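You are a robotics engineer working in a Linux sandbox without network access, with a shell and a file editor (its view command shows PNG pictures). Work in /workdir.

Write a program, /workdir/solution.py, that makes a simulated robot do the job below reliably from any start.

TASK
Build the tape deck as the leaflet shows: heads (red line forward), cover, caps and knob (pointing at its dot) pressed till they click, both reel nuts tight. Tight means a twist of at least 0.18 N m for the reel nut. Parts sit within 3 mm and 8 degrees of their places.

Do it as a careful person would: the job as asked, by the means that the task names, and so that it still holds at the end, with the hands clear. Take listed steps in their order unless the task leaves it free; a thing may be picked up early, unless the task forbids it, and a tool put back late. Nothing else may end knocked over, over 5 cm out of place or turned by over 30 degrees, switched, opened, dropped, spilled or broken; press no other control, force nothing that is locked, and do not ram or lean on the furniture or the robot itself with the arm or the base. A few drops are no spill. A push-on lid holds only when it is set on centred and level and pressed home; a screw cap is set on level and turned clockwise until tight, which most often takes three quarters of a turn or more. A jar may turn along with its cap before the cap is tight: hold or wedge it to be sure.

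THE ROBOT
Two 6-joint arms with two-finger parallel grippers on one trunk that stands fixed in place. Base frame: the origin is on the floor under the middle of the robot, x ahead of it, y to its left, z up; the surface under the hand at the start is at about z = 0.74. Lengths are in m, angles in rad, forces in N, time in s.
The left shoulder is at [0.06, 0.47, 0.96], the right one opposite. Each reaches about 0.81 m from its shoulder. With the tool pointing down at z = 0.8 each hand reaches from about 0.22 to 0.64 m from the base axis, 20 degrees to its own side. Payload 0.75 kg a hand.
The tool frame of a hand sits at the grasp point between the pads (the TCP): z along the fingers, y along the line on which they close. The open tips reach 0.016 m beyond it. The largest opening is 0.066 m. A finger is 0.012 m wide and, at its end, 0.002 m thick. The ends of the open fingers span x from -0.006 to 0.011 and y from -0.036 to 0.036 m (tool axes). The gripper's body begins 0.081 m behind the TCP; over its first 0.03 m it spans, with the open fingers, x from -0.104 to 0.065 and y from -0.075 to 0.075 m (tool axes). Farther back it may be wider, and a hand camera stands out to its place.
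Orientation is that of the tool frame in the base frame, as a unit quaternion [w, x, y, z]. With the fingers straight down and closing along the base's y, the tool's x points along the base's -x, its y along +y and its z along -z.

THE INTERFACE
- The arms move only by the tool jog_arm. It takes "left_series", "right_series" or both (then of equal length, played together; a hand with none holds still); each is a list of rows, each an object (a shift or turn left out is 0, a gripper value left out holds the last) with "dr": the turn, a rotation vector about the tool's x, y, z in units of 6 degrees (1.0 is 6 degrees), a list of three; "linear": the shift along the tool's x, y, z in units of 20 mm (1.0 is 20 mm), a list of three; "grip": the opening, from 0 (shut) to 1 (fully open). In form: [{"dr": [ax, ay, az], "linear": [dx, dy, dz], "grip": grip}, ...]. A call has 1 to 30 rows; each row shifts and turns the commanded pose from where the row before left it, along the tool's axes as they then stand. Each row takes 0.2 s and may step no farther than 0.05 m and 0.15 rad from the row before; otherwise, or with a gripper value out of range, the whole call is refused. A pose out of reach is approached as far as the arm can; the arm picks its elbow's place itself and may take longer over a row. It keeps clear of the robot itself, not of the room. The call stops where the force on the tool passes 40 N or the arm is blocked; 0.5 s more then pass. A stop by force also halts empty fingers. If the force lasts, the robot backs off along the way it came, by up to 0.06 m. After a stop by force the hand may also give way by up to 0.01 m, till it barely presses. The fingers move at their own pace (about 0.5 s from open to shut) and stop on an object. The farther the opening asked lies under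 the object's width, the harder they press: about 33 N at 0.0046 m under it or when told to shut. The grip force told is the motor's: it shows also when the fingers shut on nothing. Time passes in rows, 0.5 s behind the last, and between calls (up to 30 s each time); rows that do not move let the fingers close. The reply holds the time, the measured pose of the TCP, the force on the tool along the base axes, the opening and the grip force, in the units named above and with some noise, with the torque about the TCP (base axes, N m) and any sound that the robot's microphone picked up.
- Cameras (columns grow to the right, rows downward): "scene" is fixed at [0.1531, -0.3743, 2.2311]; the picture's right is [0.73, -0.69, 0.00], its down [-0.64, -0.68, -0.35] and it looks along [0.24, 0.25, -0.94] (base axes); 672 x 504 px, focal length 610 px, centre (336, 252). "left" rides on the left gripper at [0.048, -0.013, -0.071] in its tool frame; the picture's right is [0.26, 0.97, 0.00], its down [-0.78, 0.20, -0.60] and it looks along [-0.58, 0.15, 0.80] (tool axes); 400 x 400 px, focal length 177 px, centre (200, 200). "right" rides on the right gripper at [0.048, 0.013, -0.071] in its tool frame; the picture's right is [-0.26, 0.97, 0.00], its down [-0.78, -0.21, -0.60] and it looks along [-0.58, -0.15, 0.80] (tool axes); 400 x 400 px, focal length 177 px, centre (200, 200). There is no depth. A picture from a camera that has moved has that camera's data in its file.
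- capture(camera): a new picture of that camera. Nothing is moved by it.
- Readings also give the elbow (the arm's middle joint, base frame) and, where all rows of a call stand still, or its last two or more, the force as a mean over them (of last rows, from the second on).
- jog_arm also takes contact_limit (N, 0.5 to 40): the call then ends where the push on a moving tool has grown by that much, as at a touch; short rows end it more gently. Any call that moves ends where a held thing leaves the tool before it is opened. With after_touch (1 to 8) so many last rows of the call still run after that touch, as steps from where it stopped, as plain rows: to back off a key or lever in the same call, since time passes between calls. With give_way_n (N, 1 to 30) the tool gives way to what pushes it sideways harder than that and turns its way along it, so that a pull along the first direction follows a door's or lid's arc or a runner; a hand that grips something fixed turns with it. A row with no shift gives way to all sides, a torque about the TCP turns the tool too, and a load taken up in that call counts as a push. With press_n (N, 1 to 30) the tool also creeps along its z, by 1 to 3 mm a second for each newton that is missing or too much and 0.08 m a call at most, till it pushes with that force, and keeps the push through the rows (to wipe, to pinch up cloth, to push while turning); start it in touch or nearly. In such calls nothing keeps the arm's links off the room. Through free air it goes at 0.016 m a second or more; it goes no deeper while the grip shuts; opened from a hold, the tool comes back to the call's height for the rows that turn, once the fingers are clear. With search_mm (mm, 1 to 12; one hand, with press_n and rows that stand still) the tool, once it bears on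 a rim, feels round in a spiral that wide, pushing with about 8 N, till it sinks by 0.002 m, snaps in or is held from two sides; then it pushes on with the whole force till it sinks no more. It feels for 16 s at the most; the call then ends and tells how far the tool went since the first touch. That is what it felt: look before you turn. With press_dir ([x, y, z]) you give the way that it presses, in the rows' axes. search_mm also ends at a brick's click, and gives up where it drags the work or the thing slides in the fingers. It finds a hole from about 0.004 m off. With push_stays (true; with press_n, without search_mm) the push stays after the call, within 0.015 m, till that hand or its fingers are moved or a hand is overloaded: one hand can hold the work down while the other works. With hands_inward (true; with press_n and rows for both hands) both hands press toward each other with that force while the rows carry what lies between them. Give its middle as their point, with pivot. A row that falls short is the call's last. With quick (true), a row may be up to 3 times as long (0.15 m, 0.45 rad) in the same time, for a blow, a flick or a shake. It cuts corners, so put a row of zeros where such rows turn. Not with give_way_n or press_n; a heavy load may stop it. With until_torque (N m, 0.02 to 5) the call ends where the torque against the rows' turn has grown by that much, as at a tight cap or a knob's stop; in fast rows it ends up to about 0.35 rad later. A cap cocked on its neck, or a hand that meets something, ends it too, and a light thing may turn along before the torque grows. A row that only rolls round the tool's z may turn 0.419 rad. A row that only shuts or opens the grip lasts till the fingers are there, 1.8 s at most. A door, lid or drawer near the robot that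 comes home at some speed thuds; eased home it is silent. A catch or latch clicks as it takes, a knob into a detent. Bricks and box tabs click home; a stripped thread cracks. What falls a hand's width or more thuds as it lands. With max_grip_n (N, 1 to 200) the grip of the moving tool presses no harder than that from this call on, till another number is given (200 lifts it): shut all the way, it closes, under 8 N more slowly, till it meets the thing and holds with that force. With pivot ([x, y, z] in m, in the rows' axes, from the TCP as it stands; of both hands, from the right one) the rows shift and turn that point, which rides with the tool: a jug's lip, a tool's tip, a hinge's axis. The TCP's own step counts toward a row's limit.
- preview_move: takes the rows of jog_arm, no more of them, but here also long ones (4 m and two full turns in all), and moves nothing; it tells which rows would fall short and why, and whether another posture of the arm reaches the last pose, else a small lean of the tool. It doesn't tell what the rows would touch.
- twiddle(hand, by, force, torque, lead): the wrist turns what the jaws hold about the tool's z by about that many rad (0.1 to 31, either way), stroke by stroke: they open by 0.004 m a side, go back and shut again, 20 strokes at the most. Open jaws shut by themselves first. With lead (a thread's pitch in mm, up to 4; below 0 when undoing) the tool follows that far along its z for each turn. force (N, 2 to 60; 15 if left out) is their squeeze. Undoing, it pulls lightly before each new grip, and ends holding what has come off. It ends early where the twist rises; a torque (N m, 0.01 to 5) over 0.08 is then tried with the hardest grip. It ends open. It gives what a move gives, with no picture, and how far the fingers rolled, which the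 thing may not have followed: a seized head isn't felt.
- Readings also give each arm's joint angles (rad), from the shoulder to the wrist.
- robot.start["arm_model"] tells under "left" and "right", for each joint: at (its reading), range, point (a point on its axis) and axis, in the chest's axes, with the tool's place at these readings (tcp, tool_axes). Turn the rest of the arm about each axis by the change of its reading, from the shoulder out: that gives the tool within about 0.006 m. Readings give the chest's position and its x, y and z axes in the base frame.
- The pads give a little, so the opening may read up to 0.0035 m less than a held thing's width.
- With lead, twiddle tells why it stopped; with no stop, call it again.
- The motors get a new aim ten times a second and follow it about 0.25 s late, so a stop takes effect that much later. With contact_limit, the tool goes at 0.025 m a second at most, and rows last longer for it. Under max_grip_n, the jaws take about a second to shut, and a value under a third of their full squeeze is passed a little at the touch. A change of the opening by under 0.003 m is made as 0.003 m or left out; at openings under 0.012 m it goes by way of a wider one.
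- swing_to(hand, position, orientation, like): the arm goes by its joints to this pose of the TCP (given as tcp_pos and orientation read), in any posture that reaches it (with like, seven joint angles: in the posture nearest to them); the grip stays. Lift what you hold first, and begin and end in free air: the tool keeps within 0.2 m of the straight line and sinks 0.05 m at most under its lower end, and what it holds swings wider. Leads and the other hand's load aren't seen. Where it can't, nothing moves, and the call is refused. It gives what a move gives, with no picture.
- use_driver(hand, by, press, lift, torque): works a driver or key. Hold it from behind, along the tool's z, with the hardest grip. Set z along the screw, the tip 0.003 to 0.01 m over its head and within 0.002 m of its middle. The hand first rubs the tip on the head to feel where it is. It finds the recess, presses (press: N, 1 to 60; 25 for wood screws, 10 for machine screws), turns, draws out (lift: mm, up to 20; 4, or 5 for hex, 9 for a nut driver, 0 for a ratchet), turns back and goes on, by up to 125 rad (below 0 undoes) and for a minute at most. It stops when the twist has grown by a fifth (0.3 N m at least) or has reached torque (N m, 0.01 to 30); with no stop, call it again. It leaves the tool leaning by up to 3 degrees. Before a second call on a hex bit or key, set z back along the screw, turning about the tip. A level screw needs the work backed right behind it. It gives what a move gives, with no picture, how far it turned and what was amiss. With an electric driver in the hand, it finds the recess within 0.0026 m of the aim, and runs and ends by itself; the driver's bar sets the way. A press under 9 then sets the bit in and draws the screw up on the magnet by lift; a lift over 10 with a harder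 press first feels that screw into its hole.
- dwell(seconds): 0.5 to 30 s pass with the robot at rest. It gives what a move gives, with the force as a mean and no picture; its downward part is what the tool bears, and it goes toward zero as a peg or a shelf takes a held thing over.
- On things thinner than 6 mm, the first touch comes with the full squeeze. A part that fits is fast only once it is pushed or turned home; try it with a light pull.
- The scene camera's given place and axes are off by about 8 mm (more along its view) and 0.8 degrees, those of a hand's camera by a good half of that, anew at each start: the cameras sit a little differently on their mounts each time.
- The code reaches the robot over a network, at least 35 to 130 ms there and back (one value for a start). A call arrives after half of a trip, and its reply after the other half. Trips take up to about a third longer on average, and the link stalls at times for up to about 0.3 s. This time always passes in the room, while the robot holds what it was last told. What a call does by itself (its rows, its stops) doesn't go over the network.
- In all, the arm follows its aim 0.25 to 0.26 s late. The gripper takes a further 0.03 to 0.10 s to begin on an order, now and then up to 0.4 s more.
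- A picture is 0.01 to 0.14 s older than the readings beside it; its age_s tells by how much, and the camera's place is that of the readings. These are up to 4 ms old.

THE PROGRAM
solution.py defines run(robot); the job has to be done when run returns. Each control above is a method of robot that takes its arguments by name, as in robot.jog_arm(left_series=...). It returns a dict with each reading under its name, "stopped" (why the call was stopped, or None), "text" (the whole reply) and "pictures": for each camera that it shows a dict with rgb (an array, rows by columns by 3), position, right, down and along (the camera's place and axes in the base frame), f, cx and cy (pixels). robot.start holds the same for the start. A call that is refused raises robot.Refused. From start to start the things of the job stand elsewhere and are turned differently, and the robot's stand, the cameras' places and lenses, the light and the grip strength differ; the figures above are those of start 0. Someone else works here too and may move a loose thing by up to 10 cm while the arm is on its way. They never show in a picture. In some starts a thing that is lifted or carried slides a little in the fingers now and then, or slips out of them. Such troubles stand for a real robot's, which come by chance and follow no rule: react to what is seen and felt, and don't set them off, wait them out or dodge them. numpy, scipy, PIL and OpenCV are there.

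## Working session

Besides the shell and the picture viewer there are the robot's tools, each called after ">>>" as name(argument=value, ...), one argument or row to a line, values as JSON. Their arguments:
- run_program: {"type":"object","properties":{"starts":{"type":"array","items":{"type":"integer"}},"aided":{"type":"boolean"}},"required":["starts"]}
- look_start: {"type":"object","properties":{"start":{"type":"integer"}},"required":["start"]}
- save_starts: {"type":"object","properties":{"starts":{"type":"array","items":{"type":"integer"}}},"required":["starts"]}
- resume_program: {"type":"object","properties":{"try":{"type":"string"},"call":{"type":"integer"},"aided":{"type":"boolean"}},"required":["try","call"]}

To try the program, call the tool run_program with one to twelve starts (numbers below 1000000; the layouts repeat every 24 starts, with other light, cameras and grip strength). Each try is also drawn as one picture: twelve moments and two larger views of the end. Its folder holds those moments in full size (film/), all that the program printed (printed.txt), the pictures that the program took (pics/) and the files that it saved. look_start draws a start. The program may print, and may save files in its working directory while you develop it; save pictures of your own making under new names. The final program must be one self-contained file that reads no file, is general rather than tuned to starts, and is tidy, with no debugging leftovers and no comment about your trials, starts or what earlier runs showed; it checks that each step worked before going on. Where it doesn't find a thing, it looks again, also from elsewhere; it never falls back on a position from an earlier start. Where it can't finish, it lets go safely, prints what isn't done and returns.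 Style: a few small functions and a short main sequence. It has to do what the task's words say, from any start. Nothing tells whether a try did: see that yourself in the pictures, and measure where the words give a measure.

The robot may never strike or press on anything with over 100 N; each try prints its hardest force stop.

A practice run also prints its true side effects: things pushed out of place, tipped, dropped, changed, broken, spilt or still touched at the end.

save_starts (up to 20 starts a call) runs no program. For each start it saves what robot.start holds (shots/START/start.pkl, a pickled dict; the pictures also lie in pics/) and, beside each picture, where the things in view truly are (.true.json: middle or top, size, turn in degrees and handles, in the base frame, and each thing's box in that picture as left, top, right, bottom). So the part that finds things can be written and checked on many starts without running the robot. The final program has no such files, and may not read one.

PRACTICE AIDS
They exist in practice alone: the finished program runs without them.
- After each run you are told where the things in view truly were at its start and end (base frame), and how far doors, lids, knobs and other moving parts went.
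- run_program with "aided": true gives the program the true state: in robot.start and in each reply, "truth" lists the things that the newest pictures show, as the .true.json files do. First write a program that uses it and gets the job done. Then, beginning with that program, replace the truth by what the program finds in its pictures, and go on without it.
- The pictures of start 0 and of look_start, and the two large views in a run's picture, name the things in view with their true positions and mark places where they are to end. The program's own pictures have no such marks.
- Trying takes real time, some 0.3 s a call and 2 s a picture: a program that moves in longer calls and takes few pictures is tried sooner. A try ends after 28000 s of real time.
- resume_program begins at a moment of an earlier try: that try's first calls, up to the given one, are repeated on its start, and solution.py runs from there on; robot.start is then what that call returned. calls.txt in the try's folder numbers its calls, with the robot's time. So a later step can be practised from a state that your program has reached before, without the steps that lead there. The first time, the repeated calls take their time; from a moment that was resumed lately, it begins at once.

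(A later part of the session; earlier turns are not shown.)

>>> run_program(
  starts=[60,61,62,63,64,65,66,67,68,69,70,71],
)

```text
start 60: the simulator could not run this start; take another

start 61: the program ran to its end; ended at 1759 s after 730 calls; force stops 2, the hardest at 44 N; side effects: none; picture: runs/022_start61/film.png
truly, at the start (base frame, m): reel table middle [0.637, 0.329, 0.748], turned 136.0 degrees; full reel middle [0.607, 0.088, 0.782], turned -142.0 degrees; reel table middle [0.347, -0.717, 0.748], turned 77.0 degrees; empty reel middle [0.523, -0.506, 0.782], turned -63.0 degrees; roller spacer middle [0.46, 0.077, 0.745], turned 109.0 degrees; guide roller middle [0.424, -0.57, 0.747], turned -175.0 degrees; roller spacer middle [0.482, 0.183, 0.745], turned 85.0 degrees; roller spacer middle [0.248, 0.006, 0.745], turned -64.0 degrees; pinch roller middle [0.321, -0.588, 0.759], turned 127.0 degrees; reel nut middle [0.268, -0.569, 0.749], turned -4.0 degrees; reel nut middle [0.378, -0.605, 0.761], turned -90.0 degrees; roller cap middle [0.234, -0.364, 0.746], turned 75.0 degrees; roller cap middle [0.246, -0.441, 0.746], turned -9.0 degrees; roller cap middle [0.225, -0.551, 0.746], turned -55.0 degrees; erase head middle [0.379, 0.063, 0.758], turned -87.0 degrees; record head middle [0.372, 0.183, 0.758], turned -87.0 degrees
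truly, at the end (base frame, m): reel table middle [0.483, -0.121, 0.823], turned 132.0 degrees; full reel middle [0.483, -0.12, 0.837], turned -150.0 degrees; reel table middle [0.482, -0.281, 0.823], turned 100.0 degrees; empty reel middle [0.62, -0.164, 0.771], turned 68.0 degrees; roller spacer middle [0.46, 0.077, 0.745], turned 109.0 degrees; guide roller middle [0.424, -0.57, 0.747], turned -175.0 degrees; roller spacer middle [0.482, 0.183, 0.745], turned 85.0 degrees; roller spacer middle [0.248, 0.006, 0.745], turned -64.0 degrees; pinch roller middle [0.356, -0.55, 0.759], turned 128.0 degrees; reel nut middle [0.483, -0.28, 0.852], turned 60.0 degrees; reel nut middle [0.483, -0.12, 0.852], turned 171.0 degrees; roller cap middle [0.234, -0.364, 0.746], turned 75.0 degrees; roller cap middle [0.246, -0.441, 0.746], turned -9.0 degrees; roller cap middle [0.225, -0.551, 0.746], turned -55.0 degrees; erase head middle [0.379, 0.063, 0.758], turned -87.0 degrees; record head middle [0.372, 0.183, 0.758], turned -87.0 degrees
FAILED 17 the empty reel cannot be fitted

start 62: the program ran to its end; ended at 1603 s after 647 calls; force stops 0; side effects: none; picture: runs/022_start62/film.png
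truly, at the start (base frame, m): reel table middle [0.688, 0.336, 0.748], turned 55.0 degrees; full reel middle [0.523, 0.32, 0.782], turned -116.0 degrees; reel table middle [0.475, -0.472, 0.748], turned 90.0 degrees; empty reel middle [0.548, -0.288, 0.782], turned -69.0 degrees; roller spacer middle [0.615, 0.23, 0.745], turned 149.0 degrees; guide roller middle [0.609, -0.144, 0.747], turned 6.0 degrees; roller spacer middle [0.62, 0.109, 0.745], turned -125.0 degrees; guide roller middle [0.461, -0.367, 0.747], turned -30.0 degrees; roller spacer middle [0.377, 0.286, 0.747], turned 83.0 degrees; pinch roller middle [0.417, -0.478, 0.747], turned -6.0 degrees; reel nut middle [0.379, -0.431, 0.754], turned 30.0 degrees; roller cap middle [0.229, -0.133, 0.746], turned 155.0 degrees; roller cap middle [0.236, -0.293, 0.746], turned -66.0 degrees; roller cap middle [0.23, -0.357, 0.746], turned -14.0 degrees; erase head middle [0.432, 0.237, 0.75], turned 89.0 degrees; record head middle [0.605, 0.313, 0.75], turned 11.0 degrees
truly, at the end (base frame, m): full reel middle [0.483, 0.08, 0.837], turned -116.0 degrees; reel table middle [0.483, -0.08, 0.823], turned -4.0 degrees; empty reel middle [0.483, -0.08, 0.837], turned -38.0 degrees; roller spacer middle [0.615, 0.23, 0.745], turned 149.0 degrees; guide roller middle [0.609, -0.144, 0.747], turned 6.0 degrees; roller spacer middle [0.62, 0.109, 0.745], turned -125.0 degrees; guide roller middle [0.461, -0.367, 0.747], turned -30.0 degrees; roller spacer middle [0.377, 0.286, 0.747], turned 83.0 degrees; pinch roller middle [0.417, -0.478, 0.747], turned -6.0 degrees; reel nut middle [0.483, -0.08, 0.852], turned -22.0 degrees; reel nut middle [0.483, 0.08, 0.852], turned 50.0 degrees; roller cap middle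 [0.229, -0.133, 0.746], turned 155.0 degrees; roller cap middle [0.236, -0.293, 0.746], turned -66.0 degrees; erase head middle [0.432, 0.237, 0.75], turned 89.0 degrees; record head middle [0.605, 0.313, 0.75], turned 11.0 degrees; play head middle [0.443, 0.383, 0.75], turned -159.0 degrees

start 63: the program ran to its end; ended at 2016 s after 833 calls; force stops 0; side effects: none; picture: runs/022_start63/film.png
truly, at the start (base frame, m): reel table middle [0.719, 0.316, 0.748], turned -162.0 degrees; full reel middle [0.596, 0.222, 0.782], turned -84.0 degrees; reel table middle [0.552, -0.431, 0.748], turned -173.0 degrees; empty reel middle [0.601, -0.345, 0.782], turned -63.0 degrees; roller spacer middle [0.632, 0.35, 0.745], turned 36.0 degrees; guide roller middle [0.275, -0.256, 0.747], turned 132.0 degrees; roller spacer middle [0.273, 0.142, 0.745], turned -20.0 degrees; guide roller middle [0.547, -0.513, 0.747], turned -132.0 degrees; roller spacer middle [0.498, 0.274, 0.745], turned 160.0 degrees; pinch roller middle [0.347, -0.338, 0.747], turned -178.0 degrees; reel nut middle [0.293, -0.497, 0.749], turned -177.0 degrees; reel nut middle [0.391, -0.517, 0.749], turned 142.0 degrees; roller cap middle [0.3, -0.306, 0.746], turned 130.0 degrees; roller cap middle [0.312, -0.386, 0.746], turned -100.0 degrees; roller cap middle [0.31, -0.426, 0.746], turned -67.0 degrees; erase head middle [0.501, 0.161, 0.75], turned 71.0 degrees
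truly, at the end (base frame, m): full reel middle [0.533, 0.029, 0.837], turned -88.0 degrees; reel table middle [0.532, -0.131, 0.823], turned -54.0 degrees; empty reel middle [0.532, -0.131, 0.837], turned -30.0 degrees; roller spacer middle [0.632, 0.35, 0.745], turned 36.0 degrees; guide roller middle [0.275, -0.256, 0.747], turned 132.0 degrees; roller spacer middle [0.273, 0.142, 0.745], turned -20.0 degrees; guide roller middle [0.547, -0.513, 0.747], turned -132.0 degrees; roller spacer middle [0.498, 0.274, 0.745], turned 160.0 degrees; pinch roller middle [0.347, -0.338, 0.747], turned -178.0 degrees; reel nut middle [0.532, -0.131, 0.852], turned 67.0 degrees; reel nut middle [0.533, 0.029, 0.852], turned -69.0 degrees; roller cap middle [0.3, -0.306, 0.746], turned 130.0 degrees; roller cap middle [0.312, -0.386, 0.746], turned -100.0 degrees; roller cap middle [0.31, -0.426, 0.746], turned -67.0 degrees; erase head middle [0.501, 0.161, 0.75], turned 71.0 degrees; record head middle [0.48, 0.406, 0.75], turned -179.0 degrees

start 64: the simulator could not run this start; take another

start 65: the program ran to its end; ended at 1804 s after 816 calls; force stops 8, the hardest at 47 N; side effects: td clamp0 is still touched; picture: runs/022_start65/film.png
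truly, at the start (base frame, m): reel table middle [0.634, 0.353, 0.748], turned 153.0 degrees; full reel middle [0.583, 0.24, 0.782], turned -136.0 degrees; reel table middle [0.29, -0.308, 0.748], turned 108.0 degrees; empty reel middle [0.579, -0.343, 0.782], turned -63.0 degrees; roller spacer middle [0.397, 0.367, 0.745], turned 43.0 degrees; roller spacer middle [0.28, -0.077, 0.745], turned -41.0 degrees; roller spacer middle [0.333, 0.398, 0.745], turned -53.0 degrees; pinch roller middle [0.307, -0.388, 0.747], turned -12.0 degrees; reel nut middle [0.411, -0.445, 0.761], turned -151.0 degrees; reel nut middle [0.457, -0.505, 0.749], turned -50.0 degrees; roller cap middle [0.354, -0.282, 0.758], turned 46.0 degrees; roller cap middle [0.356, -0.324, 0.758], turned -129.0 degrees; roller cap middle [0.328, -0.514, 0.746], turned 39.0 degrees; erase head middle [0.524, 0.155, 0.75], turned 97.0 degrees; record head middle [0.492, 0.403, 0.75], turned -155.0 degrees; play head middle [0.495, 0.252, 0.75], turned 85.0 degrees
truly, at the end (base frame, m): full reel middle [0.51, 0.048, 0.837], turned -108.0 degrees; reel table middle [0.526, -0.111, 0.823], turned -162.0 degrees; empty reel middle [0.526, -0.111, 0.837], turned -47.0 degrees; roller spacer middle [0.397, 0.367, 0.745], turned 43.0 degrees; guide roller middle [0.641, -0.086, 0.747], turned 104.0 degrees; guide roller middle [0.557, -0.425, 0.747], turned 36.0 degrees; roller spacer middle [0.333, 0.398, 0.745], turned -53.0 degrees; pinch roller middle [0.307, -0.388, 0.747], turned -12.0 degrees; reel nut middle [0.51, 0.047, 0.853], turned 144.0 degrees; reel nut middle [0.457, -0.505, 0.749], turned -50.0 degrees; roller cap middle [0.354, -0.282, 0.758], turned 46.0 degrees; roller cap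 middle [0.356, -0.324, 0.758], turned -129.0 degrees; roller cap middle [0.328, -0.514, 0.746], turned 39.0 degrees; erase head middle [0.524, 0.155, 0.75], turned 97.0 degrees; record head middle [0.492, 0.403, 0.75], turned -155.0 degrees; play head middle [0.495, 0.252, 0.75], turned 85.0 degrees
FAILED 18 the reel nut cannot be fitted
FAILED 19 the reel nut cannot be fitted

start 66: the program ran to its end; ended at 1838 s after 833 calls; force stops 0; side effects: none; picture: runs/022_start66/film.png
truly, at the start (base frame, m): reel table middle [0.234, 0.231, 0.748], turned -143.0 degrees; full reel middle [0.527, 0.177, 0.782], turned -106.0 degrees; reel table middle [0.553, -0.597, 0.748], turned 83.0 degrees; empty reel middle [0.582, -0.398, 0.782], turned -91.0 degrees; roller spacer middle [0.345, 0.245, 0.757], turned 77.0 degrees; guide roller middle [0.563, -0.311, 0.747], turned 68.0 degrees; roller spacer middle [0.37, 0.384, 0.745], turned -76.0 degrees; guide roller middle [0.304, -0.382, 0.752], turned 123.0 degrees; roller spacer middle [0.677, 0.225, 0.745], turned 164.0 degrees; pinch roller middle [0.369, -0.582, 0.747], turned -128.0 degrees; reel nut middle [0.245, -0.524, 0.749], turned 147.0 degrees; reel nut middle [0.438, -0.526, 0.756], turned 124.0 degrees; roller cap middle [0.254, -0.285, 0.746], turned -62.0 degrees; roller cap middle [0.348, -0.39, 0.758], turned -95.0 degrees; roller cap middle [0.326, -0.467, 0.758], turned -138.0 degrees; erase head middle [0.382, 0.146, 0.758], turned -88.0 degrees
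truly, at the end (base frame, m): reel table middle [0.483, -0.02, 0.823], turned -57.0 degrees; full reel middle [0.508, 0.084, 0.8], turned 105.0 degrees; reel table middle [0.483, -0.18, 0.823], turned 157.0 degrees; empty reel middle [0.582, -0.398, 0.782], turned -91.0 degrees; roller spacer middle [0.345, 0.245, 0.757], turned 77.0 degrees; guide roller middle [0.563, -0.311, 0.747], turned 68.0 degrees; roller spacer middle [0.37, 0.384, 0.745], turned -76.0 degrees; guide roller middle [0.304, -0.382, 0.752], turned 123.0 degrees; roller spacer middle [0.677, 0.225, 0.745], turned 164.0 degrees; pinch roller middle [0.369, -0.582, 0.747], turned -128.0 degrees; reel nut middle [0.245, -0.524, 0.749], turned 147.0 degrees; reel nut middle [0.438, -0.526, 0.756], turned 124.0 degrees; roller cap middle [0.254, -0.285, 0.746], turned -62.0 degrees; roller cap middle [0.348, -0.39, 0.758], turned -95.0 degrees; roller cap middle [0.326, -0.467, 0.758], turned -138.0 degrees; erase head middle [0.382, 0.146, 0.758], turned -88.0 degrees
CRASH TimeoutError('dev time limit')

start 67: the program ran to its end; ended at 1862 s after 794 calls; force stops 0; side effects: none; picture: runs/022_start67/film.png
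truly, at the start (base frame, m): reel table middle [0.37, 0.359, 0.748], turned -22.0 degrees; full reel middle [0.638, 0.054, 0.782], turned -108.0 degrees; reel table middle [0.653, -0.637, 0.748], turned 39.0 degrees; empty reel middle [0.587, -0.525, 0.782], turned -67.0 degrees; roller spacer middle [0.505, -0.037, 0.745], turned -141.0 degrees; guide roller middle [0.472, -0.459, 0.759], turned -38.0 degrees; roller spacer middle [0.465, 0.207, 0.745], turned -34.0 degrees; guide roller middle [0.288, -0.479, 0.747], turned -13.0 degrees; roller spacer middle [0.6, 0.215, 0.745], turned -83.0 degrees; pinch roller middle [0.48, -0.565, 0.754], turned -114.0 degrees; reel nut middle [0.345, -0.617, 0.761], turned 26.0 degrees; reel nut middle [0.4, -0.719, 0.749], turned 41.0 degrees; roller cap middle [0.342, -0.496, 0.746], turned -43.0 degrees; roller cap middle [0.294, -0.541, 0.746], turned 84.0 degrees; roller cap middle [0.297, -0.588, 0.746], turned -27.0 degrees; erase head middle [0.524, 0.04, 0.75], turned 17.0 degrees
truly, at the end (base frame, m): reel table middle [0.37, 0.359, 0.748], turned -22.0 degrees; full reel middle [0.531, -0.168, 0.837], turned -144.0 degrees; empty reel middle [0.504, -0.33, 0.821], turned -48.0 degrees; roller spacer middle [0.505, -0.037, 0.745], turned -141.0 degrees; guide roller middle [0.472, -0.459, 0.759], turned -38.0 degrees; roller spacer middle [0.465, 0.207, 0.745], turned -34.0 degrees; roller spacer middle [0.6, 0.215, 0.745], turned -83.0 degrees; pinch roller middle [0.48, -0.565, 0.754], turned -114.0 degrees; reel nut middle [0.531, -0.169, 0.852], turned 120.0 degrees; reel nut middle [0.532, -0.329, 0.852], turned 27.0 degrees; roller cap middle [0.297, -0.588, 0.746], turned -27.0 degrees; erase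 head middle [0.524, 0.04, 0.75], turned 17.0 degrees; record head middle [0.408, 0.123, 0.758], turned -85.0 degrees; play head middle [0.516, 0.109, 0.75], turned 177.0 degrees; head cover middle [0.376, 0.2, 0.758], turned 0.0 degrees; speed knob middle [0.318, -0.018, 0.755], turned -114.0 degrees
FAILED 15 the reel table cannot be fitted
FAILED 17 the empty reel cannot be fitted

start 68: the program ran to its end; ended at 1643 s after 755 calls; force stops 16, the hardest at 47 N; side effects: none; picture: runs/022_start68/film.png
truly, at the start (base frame, m): reel table middle [0.531, 0.272, 0.748], turned -78.0 degrees; full reel middle [0.682, 0.094, 0.782], turned -108.0 degrees; reel table middle [0.65, -0.669, 0.748], turned -169.0 degrees; empty reel middle [0.615, -0.487, 0.782], turned -70.0 degrees; roller spacer middle [0.368, 0.099, 0.745], turned 157.0 degrees; guide roller middle [0.659, -0.412, 0.747], turned 28.0 degrees; roller spacer middle [0.552, 0.332, 0.745], turned -42.0 degrees; guide roller middle [0.576, -0.694, 0.747], turned 154.0 degrees; roller spacer middle [0.607, 0.302, 0.745], turned 6.0 degrees; pinch roller middle [0.486, -0.664, 0.747], turned 121.0 degrees; reel nut middle [0.38, -0.605, 0.761], turned -116.0 degrees; reel nut middle [0.543, -0.589, 0.749], turned 179.0 degrees; roller cap middle [0.441, -0.433, 0.758], turned 154.0 degrees; roller cap middle [0.4, -0.474, 0.758], turned -89.0 degrees; roller cap middle [0.374, -0.539, 0.758], turned -136.0 degrees; erase head middle [0.482, 0.046, 0.758], turned -88.0 degrees
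truly, at the end (base frame, m): reel table middle [0.531, 0.272, 0.748], turned -78.0 degrees; full reel middle [0.57, -0.103, 0.821], turned -168.0 degrees; reel table middle [0.581, -0.263, 0.823], turned 167.0 degrees; empty reel middle [0.713, -0.268, 0.782], turned 99.0 degrees; roller spacer middle [0.368, 0.099, 0.745], turned 157.0 degrees; guide roller middle [0.659, -0.412, 0.747], turned 28.0 degrees; roller spacer middle [0.552, 0.332, 0.745], turned -42.0 degrees; guide roller middle [0.576, -0.694, 0.747], turned 154.0 degrees; roller spacer middle [0.607, 0.302, 0.745], turned 6.0 degrees; pinch roller middle [0.486, -0.664, 0.747], turned 121.0 degrees; reel nut middle [0.38, -0.605, 0.761], turned -116.0 degrees; reel nut middle [0.543, -0.589, 0.749], turned 179.0 degrees; roller cap middle [0.441, -0.433, 0.758], turned 154.0 degrees; roller cap middle [0.4, -0.474, 0.758], turned -89.0 degrees; roller cap middle [0.374, -0.539, 0.758], turned -136.0 degrees; erase head middle [0.482, 0.046, 0.758], turned -88.0 degrees
FAILED 14 the reel table cannot be fitted
FAILED 16 the full reel cannot be fitted
CRASH TimeoutError('dev time limit')

start 69: the simulator could not run this start; take another

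start 70: the program ran to its end; ended at 1276 s after 614 calls; force stops 0; side effects: none; picture: runs/022_start70/film.png
truly, at the start (base frame, m): reel table middle [0.597, 0.355, 0.748], turned -109.0 degrees; full reel middle [0.695, 0.227, 0.782], turned -101.0 degrees; reel table middle [0.684, -0.503, 0.748], turned -78.0 degrees; empty reel middle [0.663, -0.327, 0.782], turned -69.0 degrees; roller spacer middle [0.375, -0.048, 0.745], turned 33.0 degrees; guide roller middle [0.373, -0.179, 0.747], turned -128.0 degrees; roller spacer middle [0.483, 0.244, 0.757], turned 73.0 degrees; guide roller middle [0.634, -0.409, 0.747], turned 116.0 degrees; roller spacer middle [0.419, 0.309, 0.757], turned 162.0 degrees; pinch roller middle [0.413, -0.37, 0.747], turned -106.0 degrees; reel nut middle [0.443, -0.514, 0.749], turned -95.0 degrees; reel nut middle [0.55, -0.509, 0.761], turned 177.0 degrees; roller cap middle [0.378, -0.268, 0.746], turned 173.0 degrees; roller cap middle [0.491, -0.372, 0.758], turned -63.0 degrees; roller cap middle [0.508, -0.433, 0.758], turned -91.0 degrees; erase head middle [0.458, 0.212, 0.758], turned -92.0 degrees
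truly, at the end (base frame, m): full reel middle [0.633, 0.03, 0.837], turned -123.0 degrees; reel table middle [0.633, -0.13, 0.823], turned -30.0 degrees; empty reel middle [0.594, -0.16, 0.832], turned 102.0 degrees; roller spacer middle [0.375, -0.048, 0.745], turned 33.0 degrees; guide roller middle [0.373, -0.179, 0.747], turned -128.0 degrees; roller spacer middle [0.483, 0.244, 0.757], turned 73.0 degrees; guide roller middle [0.634, -0.409, 0.747], turned 116.0 degrees; roller spacer middle [0.419, 0.309, 0.757], turned 162.0 degrees; pinch roller middle [0.413, -0.37, 0.747], turned -106.0 degrees; reel nut middle [0.443, -0.514, 0.749], turned -95.0 degrees; reel nut middle [0.55, -0.509, 0.761], turned 177.0 degrees; roller cap middle [0.378, -0.268, 0.746], turned 173.0 degrees; roller cap middle [0.491, -0.372, 0.758], turned -63.0 degrees; roller cap middle [0.508, -0.433, 0.758], turned -91.0 degrees; erase head middle [0.458, 0.212, 0.758], turned -92.0 degrees; record head middle [0.502, 0.424, 0.75], turned 82.0 degrees
CRASH TimeoutError('dev time limit')

start 71: the program ran to its end; ended at 1937 s after 878 calls; force stops 43, the hardest at 44 N; side effects: none; picture: runs/022_start71/film.png
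truly, at the start (base frame, m): reel table middle [0.725, 0.359, 0.748], turned 104.0 degrees; full reel middle [0.63, 0.19, 0.782], turned -130.0 degrees; reel table middle [0.575, -0.504, 0.748], turned 83.0 degrees; empty reel middle [0.615, -0.385, 0.782], turned -65.0 degrees; roller spacer middle [0.357, -0.041, 0.745], turned 140.0 degrees; guide roller middle [0.522, -0.372, 0.753], turned 76.0 degrees; roller spacer middle [0.564, 0.325, 0.745], turned -31.0 degrees; roller spacer middle [0.336, -0.147, 0.745], turned 66.0 degrees; pinch roller middle [0.342, -0.471, 0.747], turned 90.0 degrees; reel nut middle [0.422, -0.536, 0.754], turned -2.0 degrees; reel nut middle [0.495, -0.566, 0.749], turned 145.0 degrees; roller cap middle [0.353, -0.295, 0.746], turned 47.0 degrees; roller cap middle [0.366, -0.414, 0.746], turned 173.0 degrees; roller cap middle [0.465, -0.469, 0.758], turned 108.0 degrees; erase head middle [0.544, 0.124, 0.75], turned 28.0 degrees; record head middle [0.56, 0.272, 0.75], turned -69.0 degrees
truly, at the end (base frame, m): reel table middle [0.571, -0.005, 0.823], turned 76.0 degrees; full reel middle [0.585, -0.052, 0.84], turned 164.0 degrees; reel table middle [0.581, -0.164, 0.823], turned 107.0 degrees; empty reel middle [0.615, -0.385, 0.782], turned -65.0 degrees; roller spacer middle [0.357, -0.041, 0.745], turned 140.0 degrees; guide roller middle [0.522, -0.372, 0.753], turned 76.0 degrees; guide roller middle [0.658, -0.311, 0.747], turned -47.0 degrees; roller spacer middle [0.336, -0.147, 0.745], turned 66.0 degrees; pinch roller middle [0.342, -0.471, 0.747], turned 90.0 degrees; reel nut middle [0.585, -0.203, 0.829], turned 179.0 degrees; reel nut middle [0.495, -0.566, 0.749], turned 145.0 degrees; roller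 cap middle [0.353, -0.295, 0.746], turned 47.0 degrees; roller cap middle [0.316, -0.344, 0.746], turned 157.0 degrees; roller cap middle [0.465, -0.469, 0.758], turned 108.0 degrees; erase head middle [0.544, 0.124, 0.75], turned 28.0 degrees; record head middle [0.56, 0.272, 0.75], turned -69.0 degrees
FAILED 16 the full reel cannot be fitted
FAILED 17 the empty reel cannot be fitted
FAILED 18 the reel nut cannot be fitted
FAILED 19 the reel nut cannot be fitted
```

```bash
cd /workdir && ls && wc -l src/*.py dev/*.py && cat build.sh && ls runs | tail -20
```

```text
__pycache__
build.sh
dev
pics
runs
shots
solution.py
src
start0
   117 src/a_base.py
    86 src/b_room.py
   198 src/c_arm.py
   156 src/d_calib.py
   130 src/e_kinds.py
   128 src/f_vision.py
   240 src/g_scene.py
   229 src/h_plan.py
    23 src/i_steps.py
   424 src/j_job.py
    31 dev/ba0.py
    16 dev/ba1.py
    12 dev/ba2.py
    26 dev/ba3.py
    35 dev/ba4.py
    39 dev/ba5.py
     1 dev/cfg.py
    22 dev/decks.py
    53 dev/dry.py
     6 dev/edit.py
    34 dev/exp1.py
    39 dev/exp2.py
    22 dev/exp3.py
     9 dev/exp4.py
    77 dev/exp5.py
    12 dev/exp6.py
    14 dev/exp7.py
    32 dev/exp8.py
    16 dev/geo.py
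    14 dev/gripview.py
    50 dev/hooks.py
    74 dev/k2.py
    42 dev/kinfit.py
   113 dev/kit.py
    89 dev/o.py
    17 dev/off.py
    14 dev/t_fail.py
    12 dev/t_loc.py
    18 dev/t_plan.py
    14 dev/t_survey.py
    80 dev/vis0.py
  2764 total
#!/bin/sh
# build.sh [dev files...] : solution.py from src/, with optional dev files appended
cd /workdir; cat src/*.py "$@" > solution.py; python3 -m py_compile solution.py && wc -l solution.py
020_start56
020_start57
020_start58
020_start59
021_start48
021_start50
021_start53
021_start54
022_start60
022_start61
022_start62
022_start63
022_start64
022_start65
022_start66
022_start67
022_start68
022_start69
022_start70
022_start71
```

```bash
cd /workdir && cat src/j_job.py
```

```text
# ---------------------------------------------------------------- keeping track of the parts

SURVEY = [(.15, .1, .33), (-.19, .06, .28), (-.14, .28, .27), (-.12, .48, .27), (.02, .38, .27), (.16, .46, .27), (.14, .26, .27)]


def slanted(azimuth, slope=.8):
    return np.array([slope * np.cos(azimuth), slope * np.sin(azimuth), -1])


class Bench:
    """The two arms and all that is known about the things before them."""

    def __init__(self, robot):
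        self.arms, self.parts = (Arm(robot, 'left'), Arm(robot, 'right')), []

    def room(self, without=None, more=()):
        return room_of([p for p in self.parts if p is not without], more)

    def other(self, arm):
        return self.arms[arm is self.arms[0]]

    def use(self, arm, room):
        """Opens this arm's hand and gets the other arm out of its way."""
        self.other(arm).park(room)
        arm.grip(OPEN)

    def nearest_arm(self, spot):
        return min(self.arms, key=lambda arm: norm(arm.cal[:3] - spot))

    def look(self, views, room, arm=None):
        """Pictures for those of the views (target, distance, direction) that an arm can get."""
        pictures = []
        for target, distance, direction in views:
            looker = arm or self.nearest_arm(target)
            self.use(looker, room)
            try:
                looker.travel(looker.aim_camera(target, distance, room, direction), room)
                pictures.append(looker.snap())
            except Trouble as trouble:
                print(f'One view is left out: {trouble}.')
        if not pictures:
            raise Trouble('no view of that place')
        return pictures

    def survey(self):
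        """Calibrates both arms at the deck and finds the things around it."""
        (left, right), room = self.arms, Room(DECK + UNSEEN)
        of_deck, of_table = [], []
        for arm in (right, left):
            self.use(arm, room)
            of_deck += learn_arm(arm, room)
            if arm is right:
                left.guess_deck(right.shoulder - right.cal[:3])
            of_table += self.look([(np.array([x, -y * arm.side, TABLE]), far, -EZ) for x, y, far in SURVEY], room, arm)
        self.parts.append(find_leaflet(of_deck + of_table))
        take_stock(of_table, self.parts)

    def close_views(self, spot, size, sides):
        """Views of a spot from so many sides, as seen from the nearest arm; None is from above."""
        arm = self.nearest_arm(spot)
        outward = np.arctan2(*(spot - arm.cal[:3])[1::-1])
        return [(spot, .14 + .3 * size, -EZ if side is None else slanted(outward + side * arm.side)) for side in sides]

    def inspect(self, suspect):
        """Looks at a part from close by, puts the records right, and returns what truly lies there, if anything."""
        sides = (.9, -.9, 2.6, None) if suspect.kind.endswith(('head', 'cover')) else (.9, -.9, None)
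        pictures = self.look(self.close_views(suspect.middle, suspect.shape.scale, sides), self.room())
        self.parts = [p for p in self.parts if p is not suspect]
        part = identify(suspect.kind, pictures, suspect.middle, self.parts)
        say('inspected', suspect.kind, suspect.middle * 1e3, '->', part.kind, part.middle * 1e3, 'up', part.pose[2, :3], 'score %.2f' % part.score)
        note(inspected=part.kind, pose=part.pose, score=part.score, views=[p.n for p in pictures])
        if part.score < SURE or any(p.fitted and p.kind == part.kind and p.overlaps(part) for p in self.parts):
            return None
        part.checked = True
        self.keep(part)
        return part

    def keep(self, part):
        for new in [part, part.stand()] if part.on_stand() else [part]:
            self.parts = [p for p in self.parts if p.fitted or not p.overlaps(new)] + [new]

    def search_views(self, near):
        """Ever wider sets of views for seeking a part."""
        if near is not None:
            yield [(near, .24, direction) for direction in (slanted(1.2, .5), slanted(-1.2, .5), -EZ)]
        yield [(np.r_[reel.middle[:2], TABLE] - .045 * slanted(a, 1) * [1, 1, 0], .2, slanted(a, 1.2))
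               for reel in self.parts if reel.on_stand() for a in (-1.8, -.6, .6, 1.8)] or [(np.zeros(3), .25, -EZ)]
        for azimuth in (.8, -.8, 2.4):
            yield [(np.array([x, side * y, TABLE]), .85 * far, slanted(side * azimuth, .5))
                   for side in (1, -1) for x, y, far in SURVEY + [(0, .05, .3), (.05, .6, .3)]]

    def seek(self, kind, near=None):
        """Looks again from other places and sides till no part of that kind is missing."""
        mirages = []
        for effort, views in enumerate(self.search_views(near)):
            if not missing(self.parts, [kind]):
                return
            known = [p for p in self.parts if effort < 3 or p.checked or p.kind not in SMALL]
            suspects = Overview(self.look(views, self.room()), known, True).sightings(kind, all_ways(kind))
            say('seek', kind, len(views), *['%s %.2f' % (np.int32(s.middle * 1e3), s.score) for s in suspects[:6]])
            for suspect in [s for s in suspects if not any(s.overlaps(m) for m in mirages)][:4]:
                if missing(self.parts, [kind]) and not self.inspect(suspect):
                    mirages.append(suspect)

    def find(self, kind, near):
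        """A loose part of that kind, the one nearest to a point, as it lies now."""
        for _ in range(4):
            loose = [p for p in self.parts if p.kind == kind and not p.fitted]
            suspect = min(loose, key=lambda p: norm(p.middle - near), default=None)
            part = suspect and self.inspect(suspect)
            if part and part.kind == kind:
                return part
            self.seek(kind, suspect and suspect.middle)
        raise Trouble(f'no {kind} is to be found')

    def examine(self, step):
        """The part as it sits at a step's place, or None if it is not there."""
        shape, spot = SHAPES[step.kind], step.goal[:3, 3]
        pictures = self.look(self.close_views(spot, shape.scale, (.9, -.9)), self.room())
        starts = shift(z=np.linspace(-8 * MM * (step.kind == 'reel nut'), step.slide, 12)) @ step.goal
        yaw = .15 if len(alike(step.kind, step.goal)) == 1 else 0
        part = Part(step.kind, *search(shape, pictures, starts, [MM, MM, 2 * MM, 0, 0, yaw]))
        say('examined', step.kind, untwist(inv(step.goal) @ part.pose) * np.repeat([1e3, 1 / DEG], 3), 'score %.2f' % part.score)
        note(examined=step.kind, pose=part.pose, score=part.score, views=[p.n for p in pictures])
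        return part if part.score > LIKELY / 2 else None


# ---------------------------------------------------------------- handling one part

def approach(move, hull):
    """Brings the open fingers from hovering to either side of the part."""
    arm = move.arm
    arm.grip(move.opening)
    tip = place(move.tool(), [TIP_MIDDLE, 0, TIP])
    clear = move.tool(move.way * (((place(move.pose, hull) - tip) @ move.way).max() + 3 * MM))
    arm.line(clear)
    arm.settle(clear)
    for _ in range(3):
        arm.line(move.tool(), step=.005)
        if (arm.tool() - move.tool())[:3, 3] @ move.way < 1.5 * MM:
            break
    say('at grasp, miss in tool', untwist(inv(move.tool()) @ arm.tool()) * 1e3)


def withdraw(move):
    move.arm.grip(move.opening)
    move.arm.line(frame(p=HOVER * move.way) @ move.arm.tool())


def gauge(part, move, trust=False):
    """Corrects the grasp by a picture of the part in the fingers; returns whether the part sat otherwise."""
    picture, expected = move.arm.snap().from_hand(), inv(move.grasp)
    spread = [3 * MM, .3 * MM, 3 * MM, 0, .15, 0]
    seen, score = search(part.shape, [picture], expected[None], spread, 1000,
                         cost=lambda poses: surprise(poses, expected, np.array(spread[:3]) / 2, .08))
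    slid = norm(seen[:3, 3] - expected[:3, 3]) > 3.5 * MM or angle_between(seen[:3, 2], expected[:3, 2]) > 7 * DEG
    say('gauge %.2f' % score, 'was %.2f' % agreement(part.shape, expected[None], picture, 2)[0], 'shift', (seen - expected)[:3, 3] * 1e3, 'turn', untwist(seen @ inv(expected))[3:] / DEG, 'SLID' * int(slid), 'w %.1f' % (move.arm.width * 1e3))
    note(gauge=part.kind, inside=expected, seen=seen, score=score)
    if slid or trust:
        move.grasp = inv(seen)
    move.arm.load = place(inv(move.grasp), part.shape.hull)
    return slid


def pick(bench, part, move):
    """Grasps and lifts the part; the move's grasp then tells how it is held."""
    arm, room = move.arm, bench.room()
    bench.use(arm, room)
    arm.travel(arm.nearest(move.tool(HOVER * move.way), move.q), room)
    spin = 0 if len(alike(part.kind, part.pose)) > 1 and abs(part.pose[2, 2]) > .99 else .03
    pose, score = search(part.shape, [arm.snap()], move.pose[None], [2 * MM, 2 * MM, 0, 0, 0, spin])
    say('hover', part.kind, 'score %.2f' % score, 'moved', (pose - move.pose)[:3, 3] * 1e3)
    if score < LIKELY:
        raise Trouble('it is no longer where it was')
    if part.kind not in REELS:
        part.pose = move.pose = pose
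    approach(move, part.shape.hull)
    arm.grip(0)
    say('gripped', arm.width * 1e3, 'of %.1f' % (move.width * 1e3), 'miss in tool', untwist(inv(move.tool()) @ arm.tool()) * 1e3)
    inside = inv(move.grasp)
    inside[[0, 2], 3] = place(inv(arm.tool()), part.middle)[[0, 2]]
    width = 12 * MM if part.kind in REELS else move.width
    if not width - 5.5 * MM < arm.width < move.width + 4 * MM:
        withdraw(move)
        raise Trouble('the fingers did not close on it properly')
    if part.kind in REELS:
        holds = reel_holds().frames
        inside = inv(holds[np.argmax(holds[:, 2, 1] * move.grasp[2, 1])])
    move.grasp, move.width = inv(inside), width
    arm.opening, arm.load = width, place(inside, part.shape.hull)


def height_over(move):
    """How far the held part is above the move's place."""
    return (move.arm.tool() @ inv(move.grasp) - move.pose)[2, 3]


def line_up(part, move, height):
    """Holds the part steady at that height over the move's place."""
    move.arm.line(move.tool(height * EZ))
    ok = move.arm.settle(move.tool(height * EZ), point=place(inv(move.tool()), move.pose[:3, 3] - EZ * part.shape.size[2] / 2))
    say('lined up', ok, (move.arm.tool() @ inv(move.grasp) - move.pose)[:3, 3] * 1e3)


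def set_down(part, move):
    line_up(part, move, 4 * MM)
    move.arm.line(move.tool(-1.5 * MM * EZ), step=.005)
    say('set down', (move.arm.tool() @ inv(move.grasp) - move.pose)[:3, 3] * 1e3)
    part.pose = move.pose
    withdraw(move)


def insert(part, move, step):
    """Feels the part into its place, pushes it home and lets go."""
    arm, release = move.arm, move.pose[2, 3] - step.goal[2, 3]
    move.pose[2, 3] = step.goal[2, 3]
    for reach in (4, 7, 10):
        line_up(part, move, step.slide + 5 * MM)
        arm.clicked = False
        arm.press(step.force, search_mm=reach)
        say('searched', arm.clicked, (arm.tool() @ inv(move.grasp) - move.pose)[:3, 3] * 1e3, arm.reply['stopped'] and 'sank')
        if not arm.clicked and height_over(move) < step.slide - 3 * MM and (step.clicks or height_over(move) > release + 2 * MM):
            arm.press(step.force, 12)
            say('pressed', arm.clicked, (arm.tool() @ inv(move.grasp) - move.pose)[:3, 3] * 1e3)
        if arm.clicked or height_over(move) < max(step.slide - 4 * MM, 4.5 * MM):
            part.pose = step.goal
            return withdraw(move)
        arm.rise(.02)
        gauge(part, move, trust=True)
    raise Trouble('it does not go in')


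def watch(bench, reel, move):
    """Where the other arm sees the lower mouth of the held reel's bore."""
    holder, watcher = move.arm, bench.other(move.arm)
    expected, room = holder.tool() @ inv(move.grasp), bench.room(reel, holder.outlines())
    outward, pictures = np.arctan2(*(expected[:3, 3] - watcher.cal[:3])[1::-1]), []
    for side in (1, -1):
        watcher.travel(watcher.aim_camera(expected[:3, 3], .2, room, slanted(outward + side, .5)), room)
        pictures.append(watcher.snap())
    pose, score = search(reel.shape, pictures, expected[None], [4 * MM, 4 * MM, 4 * MM, .1, .1, 0], 2000, 14)
    say('watched %.2f' % score, 'off expected', (pose - expected)[:3, 3] * 1e3, 'off goal', (pose - move.pose)[:3, 3] * 1e3, 'up', pose[:3, 2])
    note(watched=reel.kind, pose=pose, score=score, views=[p.n for p in pictures])
    if score < LIKELY:
        raise Trouble('it is not to be seen in the fingers')
    return place(pose, -6 * MM * EZ)


def slip_on(bench, reel, move, step):
    """Lowers the reel on to its spindle while the other arm watches, for it gives way too easily to be felt in."""
    arm, release = move.arm, move.pose[2, 3] - step.goal[2, 3]
    move.pose[2, 3] = step.goal[2, 3]
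    for attempt in range(6):
        line_up(reel, move, step.slide + 9 * MM)
        inside = inv(move.grasp)
        inside[:3, 3] = place(inv(arm.tool()), watch(bench, reel, move)) + 6 * MM * inside[:3, 2]
        move.grasp = inv(inside)
        line_up(reel, move, step.slide + 3 * MM)
        arm.line(move.tool((step.slide - 3 * MM) * EZ), step=2 * MM)
        swirl = np.r_[circle(1 + .5 * attempt, 8), circle(2 + .5 * attempt, 8), [[0, 0, 0], [0, 0, -4]]] * MM
        arm.follow([arm.nearest(move.tool(offset + (step.slide - 3 * MM) * EZ)) for offset in swirl])
        mouth = watch(bench, reel, move) + 6 * MM * EZ - step.goal[:3, 3]
        if norm(mouth[:2]) < 2.5 * MM and mouth[2] < step.slide - 2.5 * MM:
            bench.other(arm).park(bench.room(reel, arm.outlines()))
            arm.line(move.tool(release * EZ), step=3 * MM)
            reel.pose = step.goal
            return withdraw(move)
    raise Trouble('it does not go on')


def deliver(bench, part, plan, move, step, finish=True):
    """Carries the held part to its goal or to a stop on the way; returns whether it was the goal."""
    arm = move.arm
    for _ in range(3):
        move, final = plan.next_move(move, finish)
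        say('next', final, move.pose[:3, 3] * 1e3, 'up', move.pose[2, :3], 'tool z', move.tool()[:3, 2], 'cost %.1f' % move.cost)
        arm.travel(arm.nearest(move.tool(HOVER * EZ), move.q), plan.room)
        if part.kind in REELS or not gauge(part, move):
            break
    if part.kind in REELS:
        slip_on(bench, part, move, step)
    elif final:
        insert(part, move, step)
    else:
        set_down(part, move)
    return final


def let_go(arm, room):
    """Lowers what the hand still holds till it is borne, and leaves it there."""
    if arm.load is not None:
        with suppress(Trouble):
            arm.rise(-max(room.clearance(arm.tool(), arm.opening, arm.load), 0), contact_limit=10)
        arm.grip(arm.opening + 2 * SPACE[0])
        arm.line(arm.tool() @ shift(z=-HOVER))


def carry(bench, part, step, whim):
    """Takes the part one grasp further; returns whether it is then at its goal."""
    plan = Plan(bench.arms, part, step, bench.room(part), whim)
    move = plan.first_move()
    arm = move.arm
    say('move', arm.name, 'tool z', move.tool()[:3, 2], 'x', move.tool()[:3, 0], 'way', move.way, 'cost %.1f' % move.cost)
    pick(bench, part, move)
    try:
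        arm.line(frame(p=HOVER * move.lift) @ arm.tool())
        if part.kind not in REELS:
            gauge(part, move)
        return deliver(bench, part, plan, move, step)
    except Trouble:
        if arm.load is not None and part.kind not in REELS:
            with suppress(Trouble):
                arm.rise(.02)
                deliver(bench, part, plan, move, step, finish=False)
        spot = place(arm.tool() @ inv(move.grasp), [0, 0, 0])
        part.pose = shift(*spot[:2], floors(part.kind, spot, [])[-1]) @ rests(part.kind)[0]
        let_go(arm, plan.room)
        raise


def push_home(bench, part, whim):
    """Presses on the part's top with the shut fingers; returns whether it clicked."""
    room, pushes = bench.room(part), fingertip_pushes(part.shape)
    chance = whim * RANDOM.random((len(YAWS), len(pushes.frames)))
    move = cheapest(Reaches(arm, part.pose @ YAWS, pushes, room).best(chance) for arm in bench.arms)
    if np.isinf(move.cost):
        raise Trouble('no way to press on it')
    arm = move.arm
    bench.use(arm, room)
    arm.travel(arm.nearest(move.tool(HOVER * EZ), move.q), bench.room())
    arm.grip(0)
    arm.line(move.tool(3 * MM * EZ))
    arm.settle(move.tool(3 * MM * EZ))
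    arm.clicked = False
    arm.press(25, 14)
    say('pushed home', arm.clicked, untwist(inv(move.tool()) @ arm.tool()) * 1e3)
    arm.rise(HOVER)
    return arm.clicked


def tighten(bench, nut):
    """Turns the nut clockwise, stroke by stroke; returns whether it has resisted twice running."""
    room = bench.room(nut)
    move, sweep = screw_stroke(bench.arms, shift(*nut.middle[:2], NUT_TIGHT + 6 * MM), room)
    arm, resisted = move.arm, 0
    move.opening += 6 * MM
    say('stroke', arm.name, 'sweep %.0f' % (sweep / DEG), 'tool z', move.tool()[:3, 2], 'cost %.1f' % move.cost)
    bench.use(arm, room)
    arm.travel(arm.nearest(move.tool(HOVER * EZ), move.q), bench.room())
    approach(move, nut.shape.hull)
    path = [move.q]
    for angle in np.arange(4 * DEG, sweep, 4 * DEG):
        path.append(arm.nearest(move.pose @ turn(EZ, -angle) @ move.grasp, path[-1]))
    for _ in range(int(45 / sweep)):
        arm.grip(0)
        if arm.width < nut.shape.size[0] - 6 * MM:
            break
        start = arm.tool()
        stopped = arm.follow(path[1:], until_torque=.3)['stopped']
        say('turned', untwist(arm.tool() @ inv(start))[3:] / DEG, 'tip', place(arm.tool(), [TIP_MIDDLE, 0, TIP]) * 1e3, 'w %.1f' % (arm.width * 1e3), arm.reply[arm.name + '_force'], arm.reply[arm.name + '_ft_torque'], stopped)
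        arm.grip(move.opening)
        resisted = resisted + 1 if stopped else 0
        if resisted == 2:
            break
        arm.follow(path[np.argmin(abs(np.array(path) - arm.q).sum(1)):0:-2] + path[:1])
        if norm(arm.tool()[:3, 3] - move.tool()[:3, 3]) > 2.5 * MM:
            arm.line(move.tool())
    withdraw(move)
    return resisted == 2


# ---------------------------------------------------------------- the job

def bring(bench, step, whim):
    """Brings a part to the step's place, in as many grasps as it takes."""
    part = bench.find(step.kind, step.goal[:3, 3])
    for _ in range(6):
        if carry(bench, part, step, whim):
            return part
        part = bench.find(step.kind, part.middle)
    raise Trouble('it does not get to its place')


def secure(bench, part, step):
    """Makes sure that a part at its place sits right down, has clicked or is screwed tight."""
    fast = any(arm.clicked for arm in bench.arms) if step.clicks else step.kind != 'reel nut'
    for attempt in range(4):
        seen = bench.examine(step)
        if not seen or norm(seen.middle[:2] - step.goal[:2, 3]) > 3 * MM:
            raise Trouble('it is not at its place')
        part.pose = seen.pose
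        if step.kind == 'reel nut':
            if fast and part.middle[2] < NUT_TIGHT + 1.5 * MM:
                return
            fast = tighten(bench, part)
        elif fast and part.middle[2] < step.goal[2, 3] + 2.5 * MM:
            return
        else:
            fast |= push_home(bench, part, attempt)
    raise Trouble('it does not go home')


def do_step(bench, step):
    for attempt in range(5):
        for arm in bench.arms:
            arm.clicked = False
        try:
            part = bring(bench, step, attempt)
            secure(bench, part, step)
            part.fitted = part.checked = True
            return
        except Trouble as trouble:
            print(f'The {step.kind}: {trouble}.')
            say('TROUBLE', trouble)
    raise Trouble(f'the {step.kind} cannot be fitted')


def run(robot):
    bench = Bench(robot)
    bench.survey()
    for step in STEPS:
        do_step(bench, step)
```

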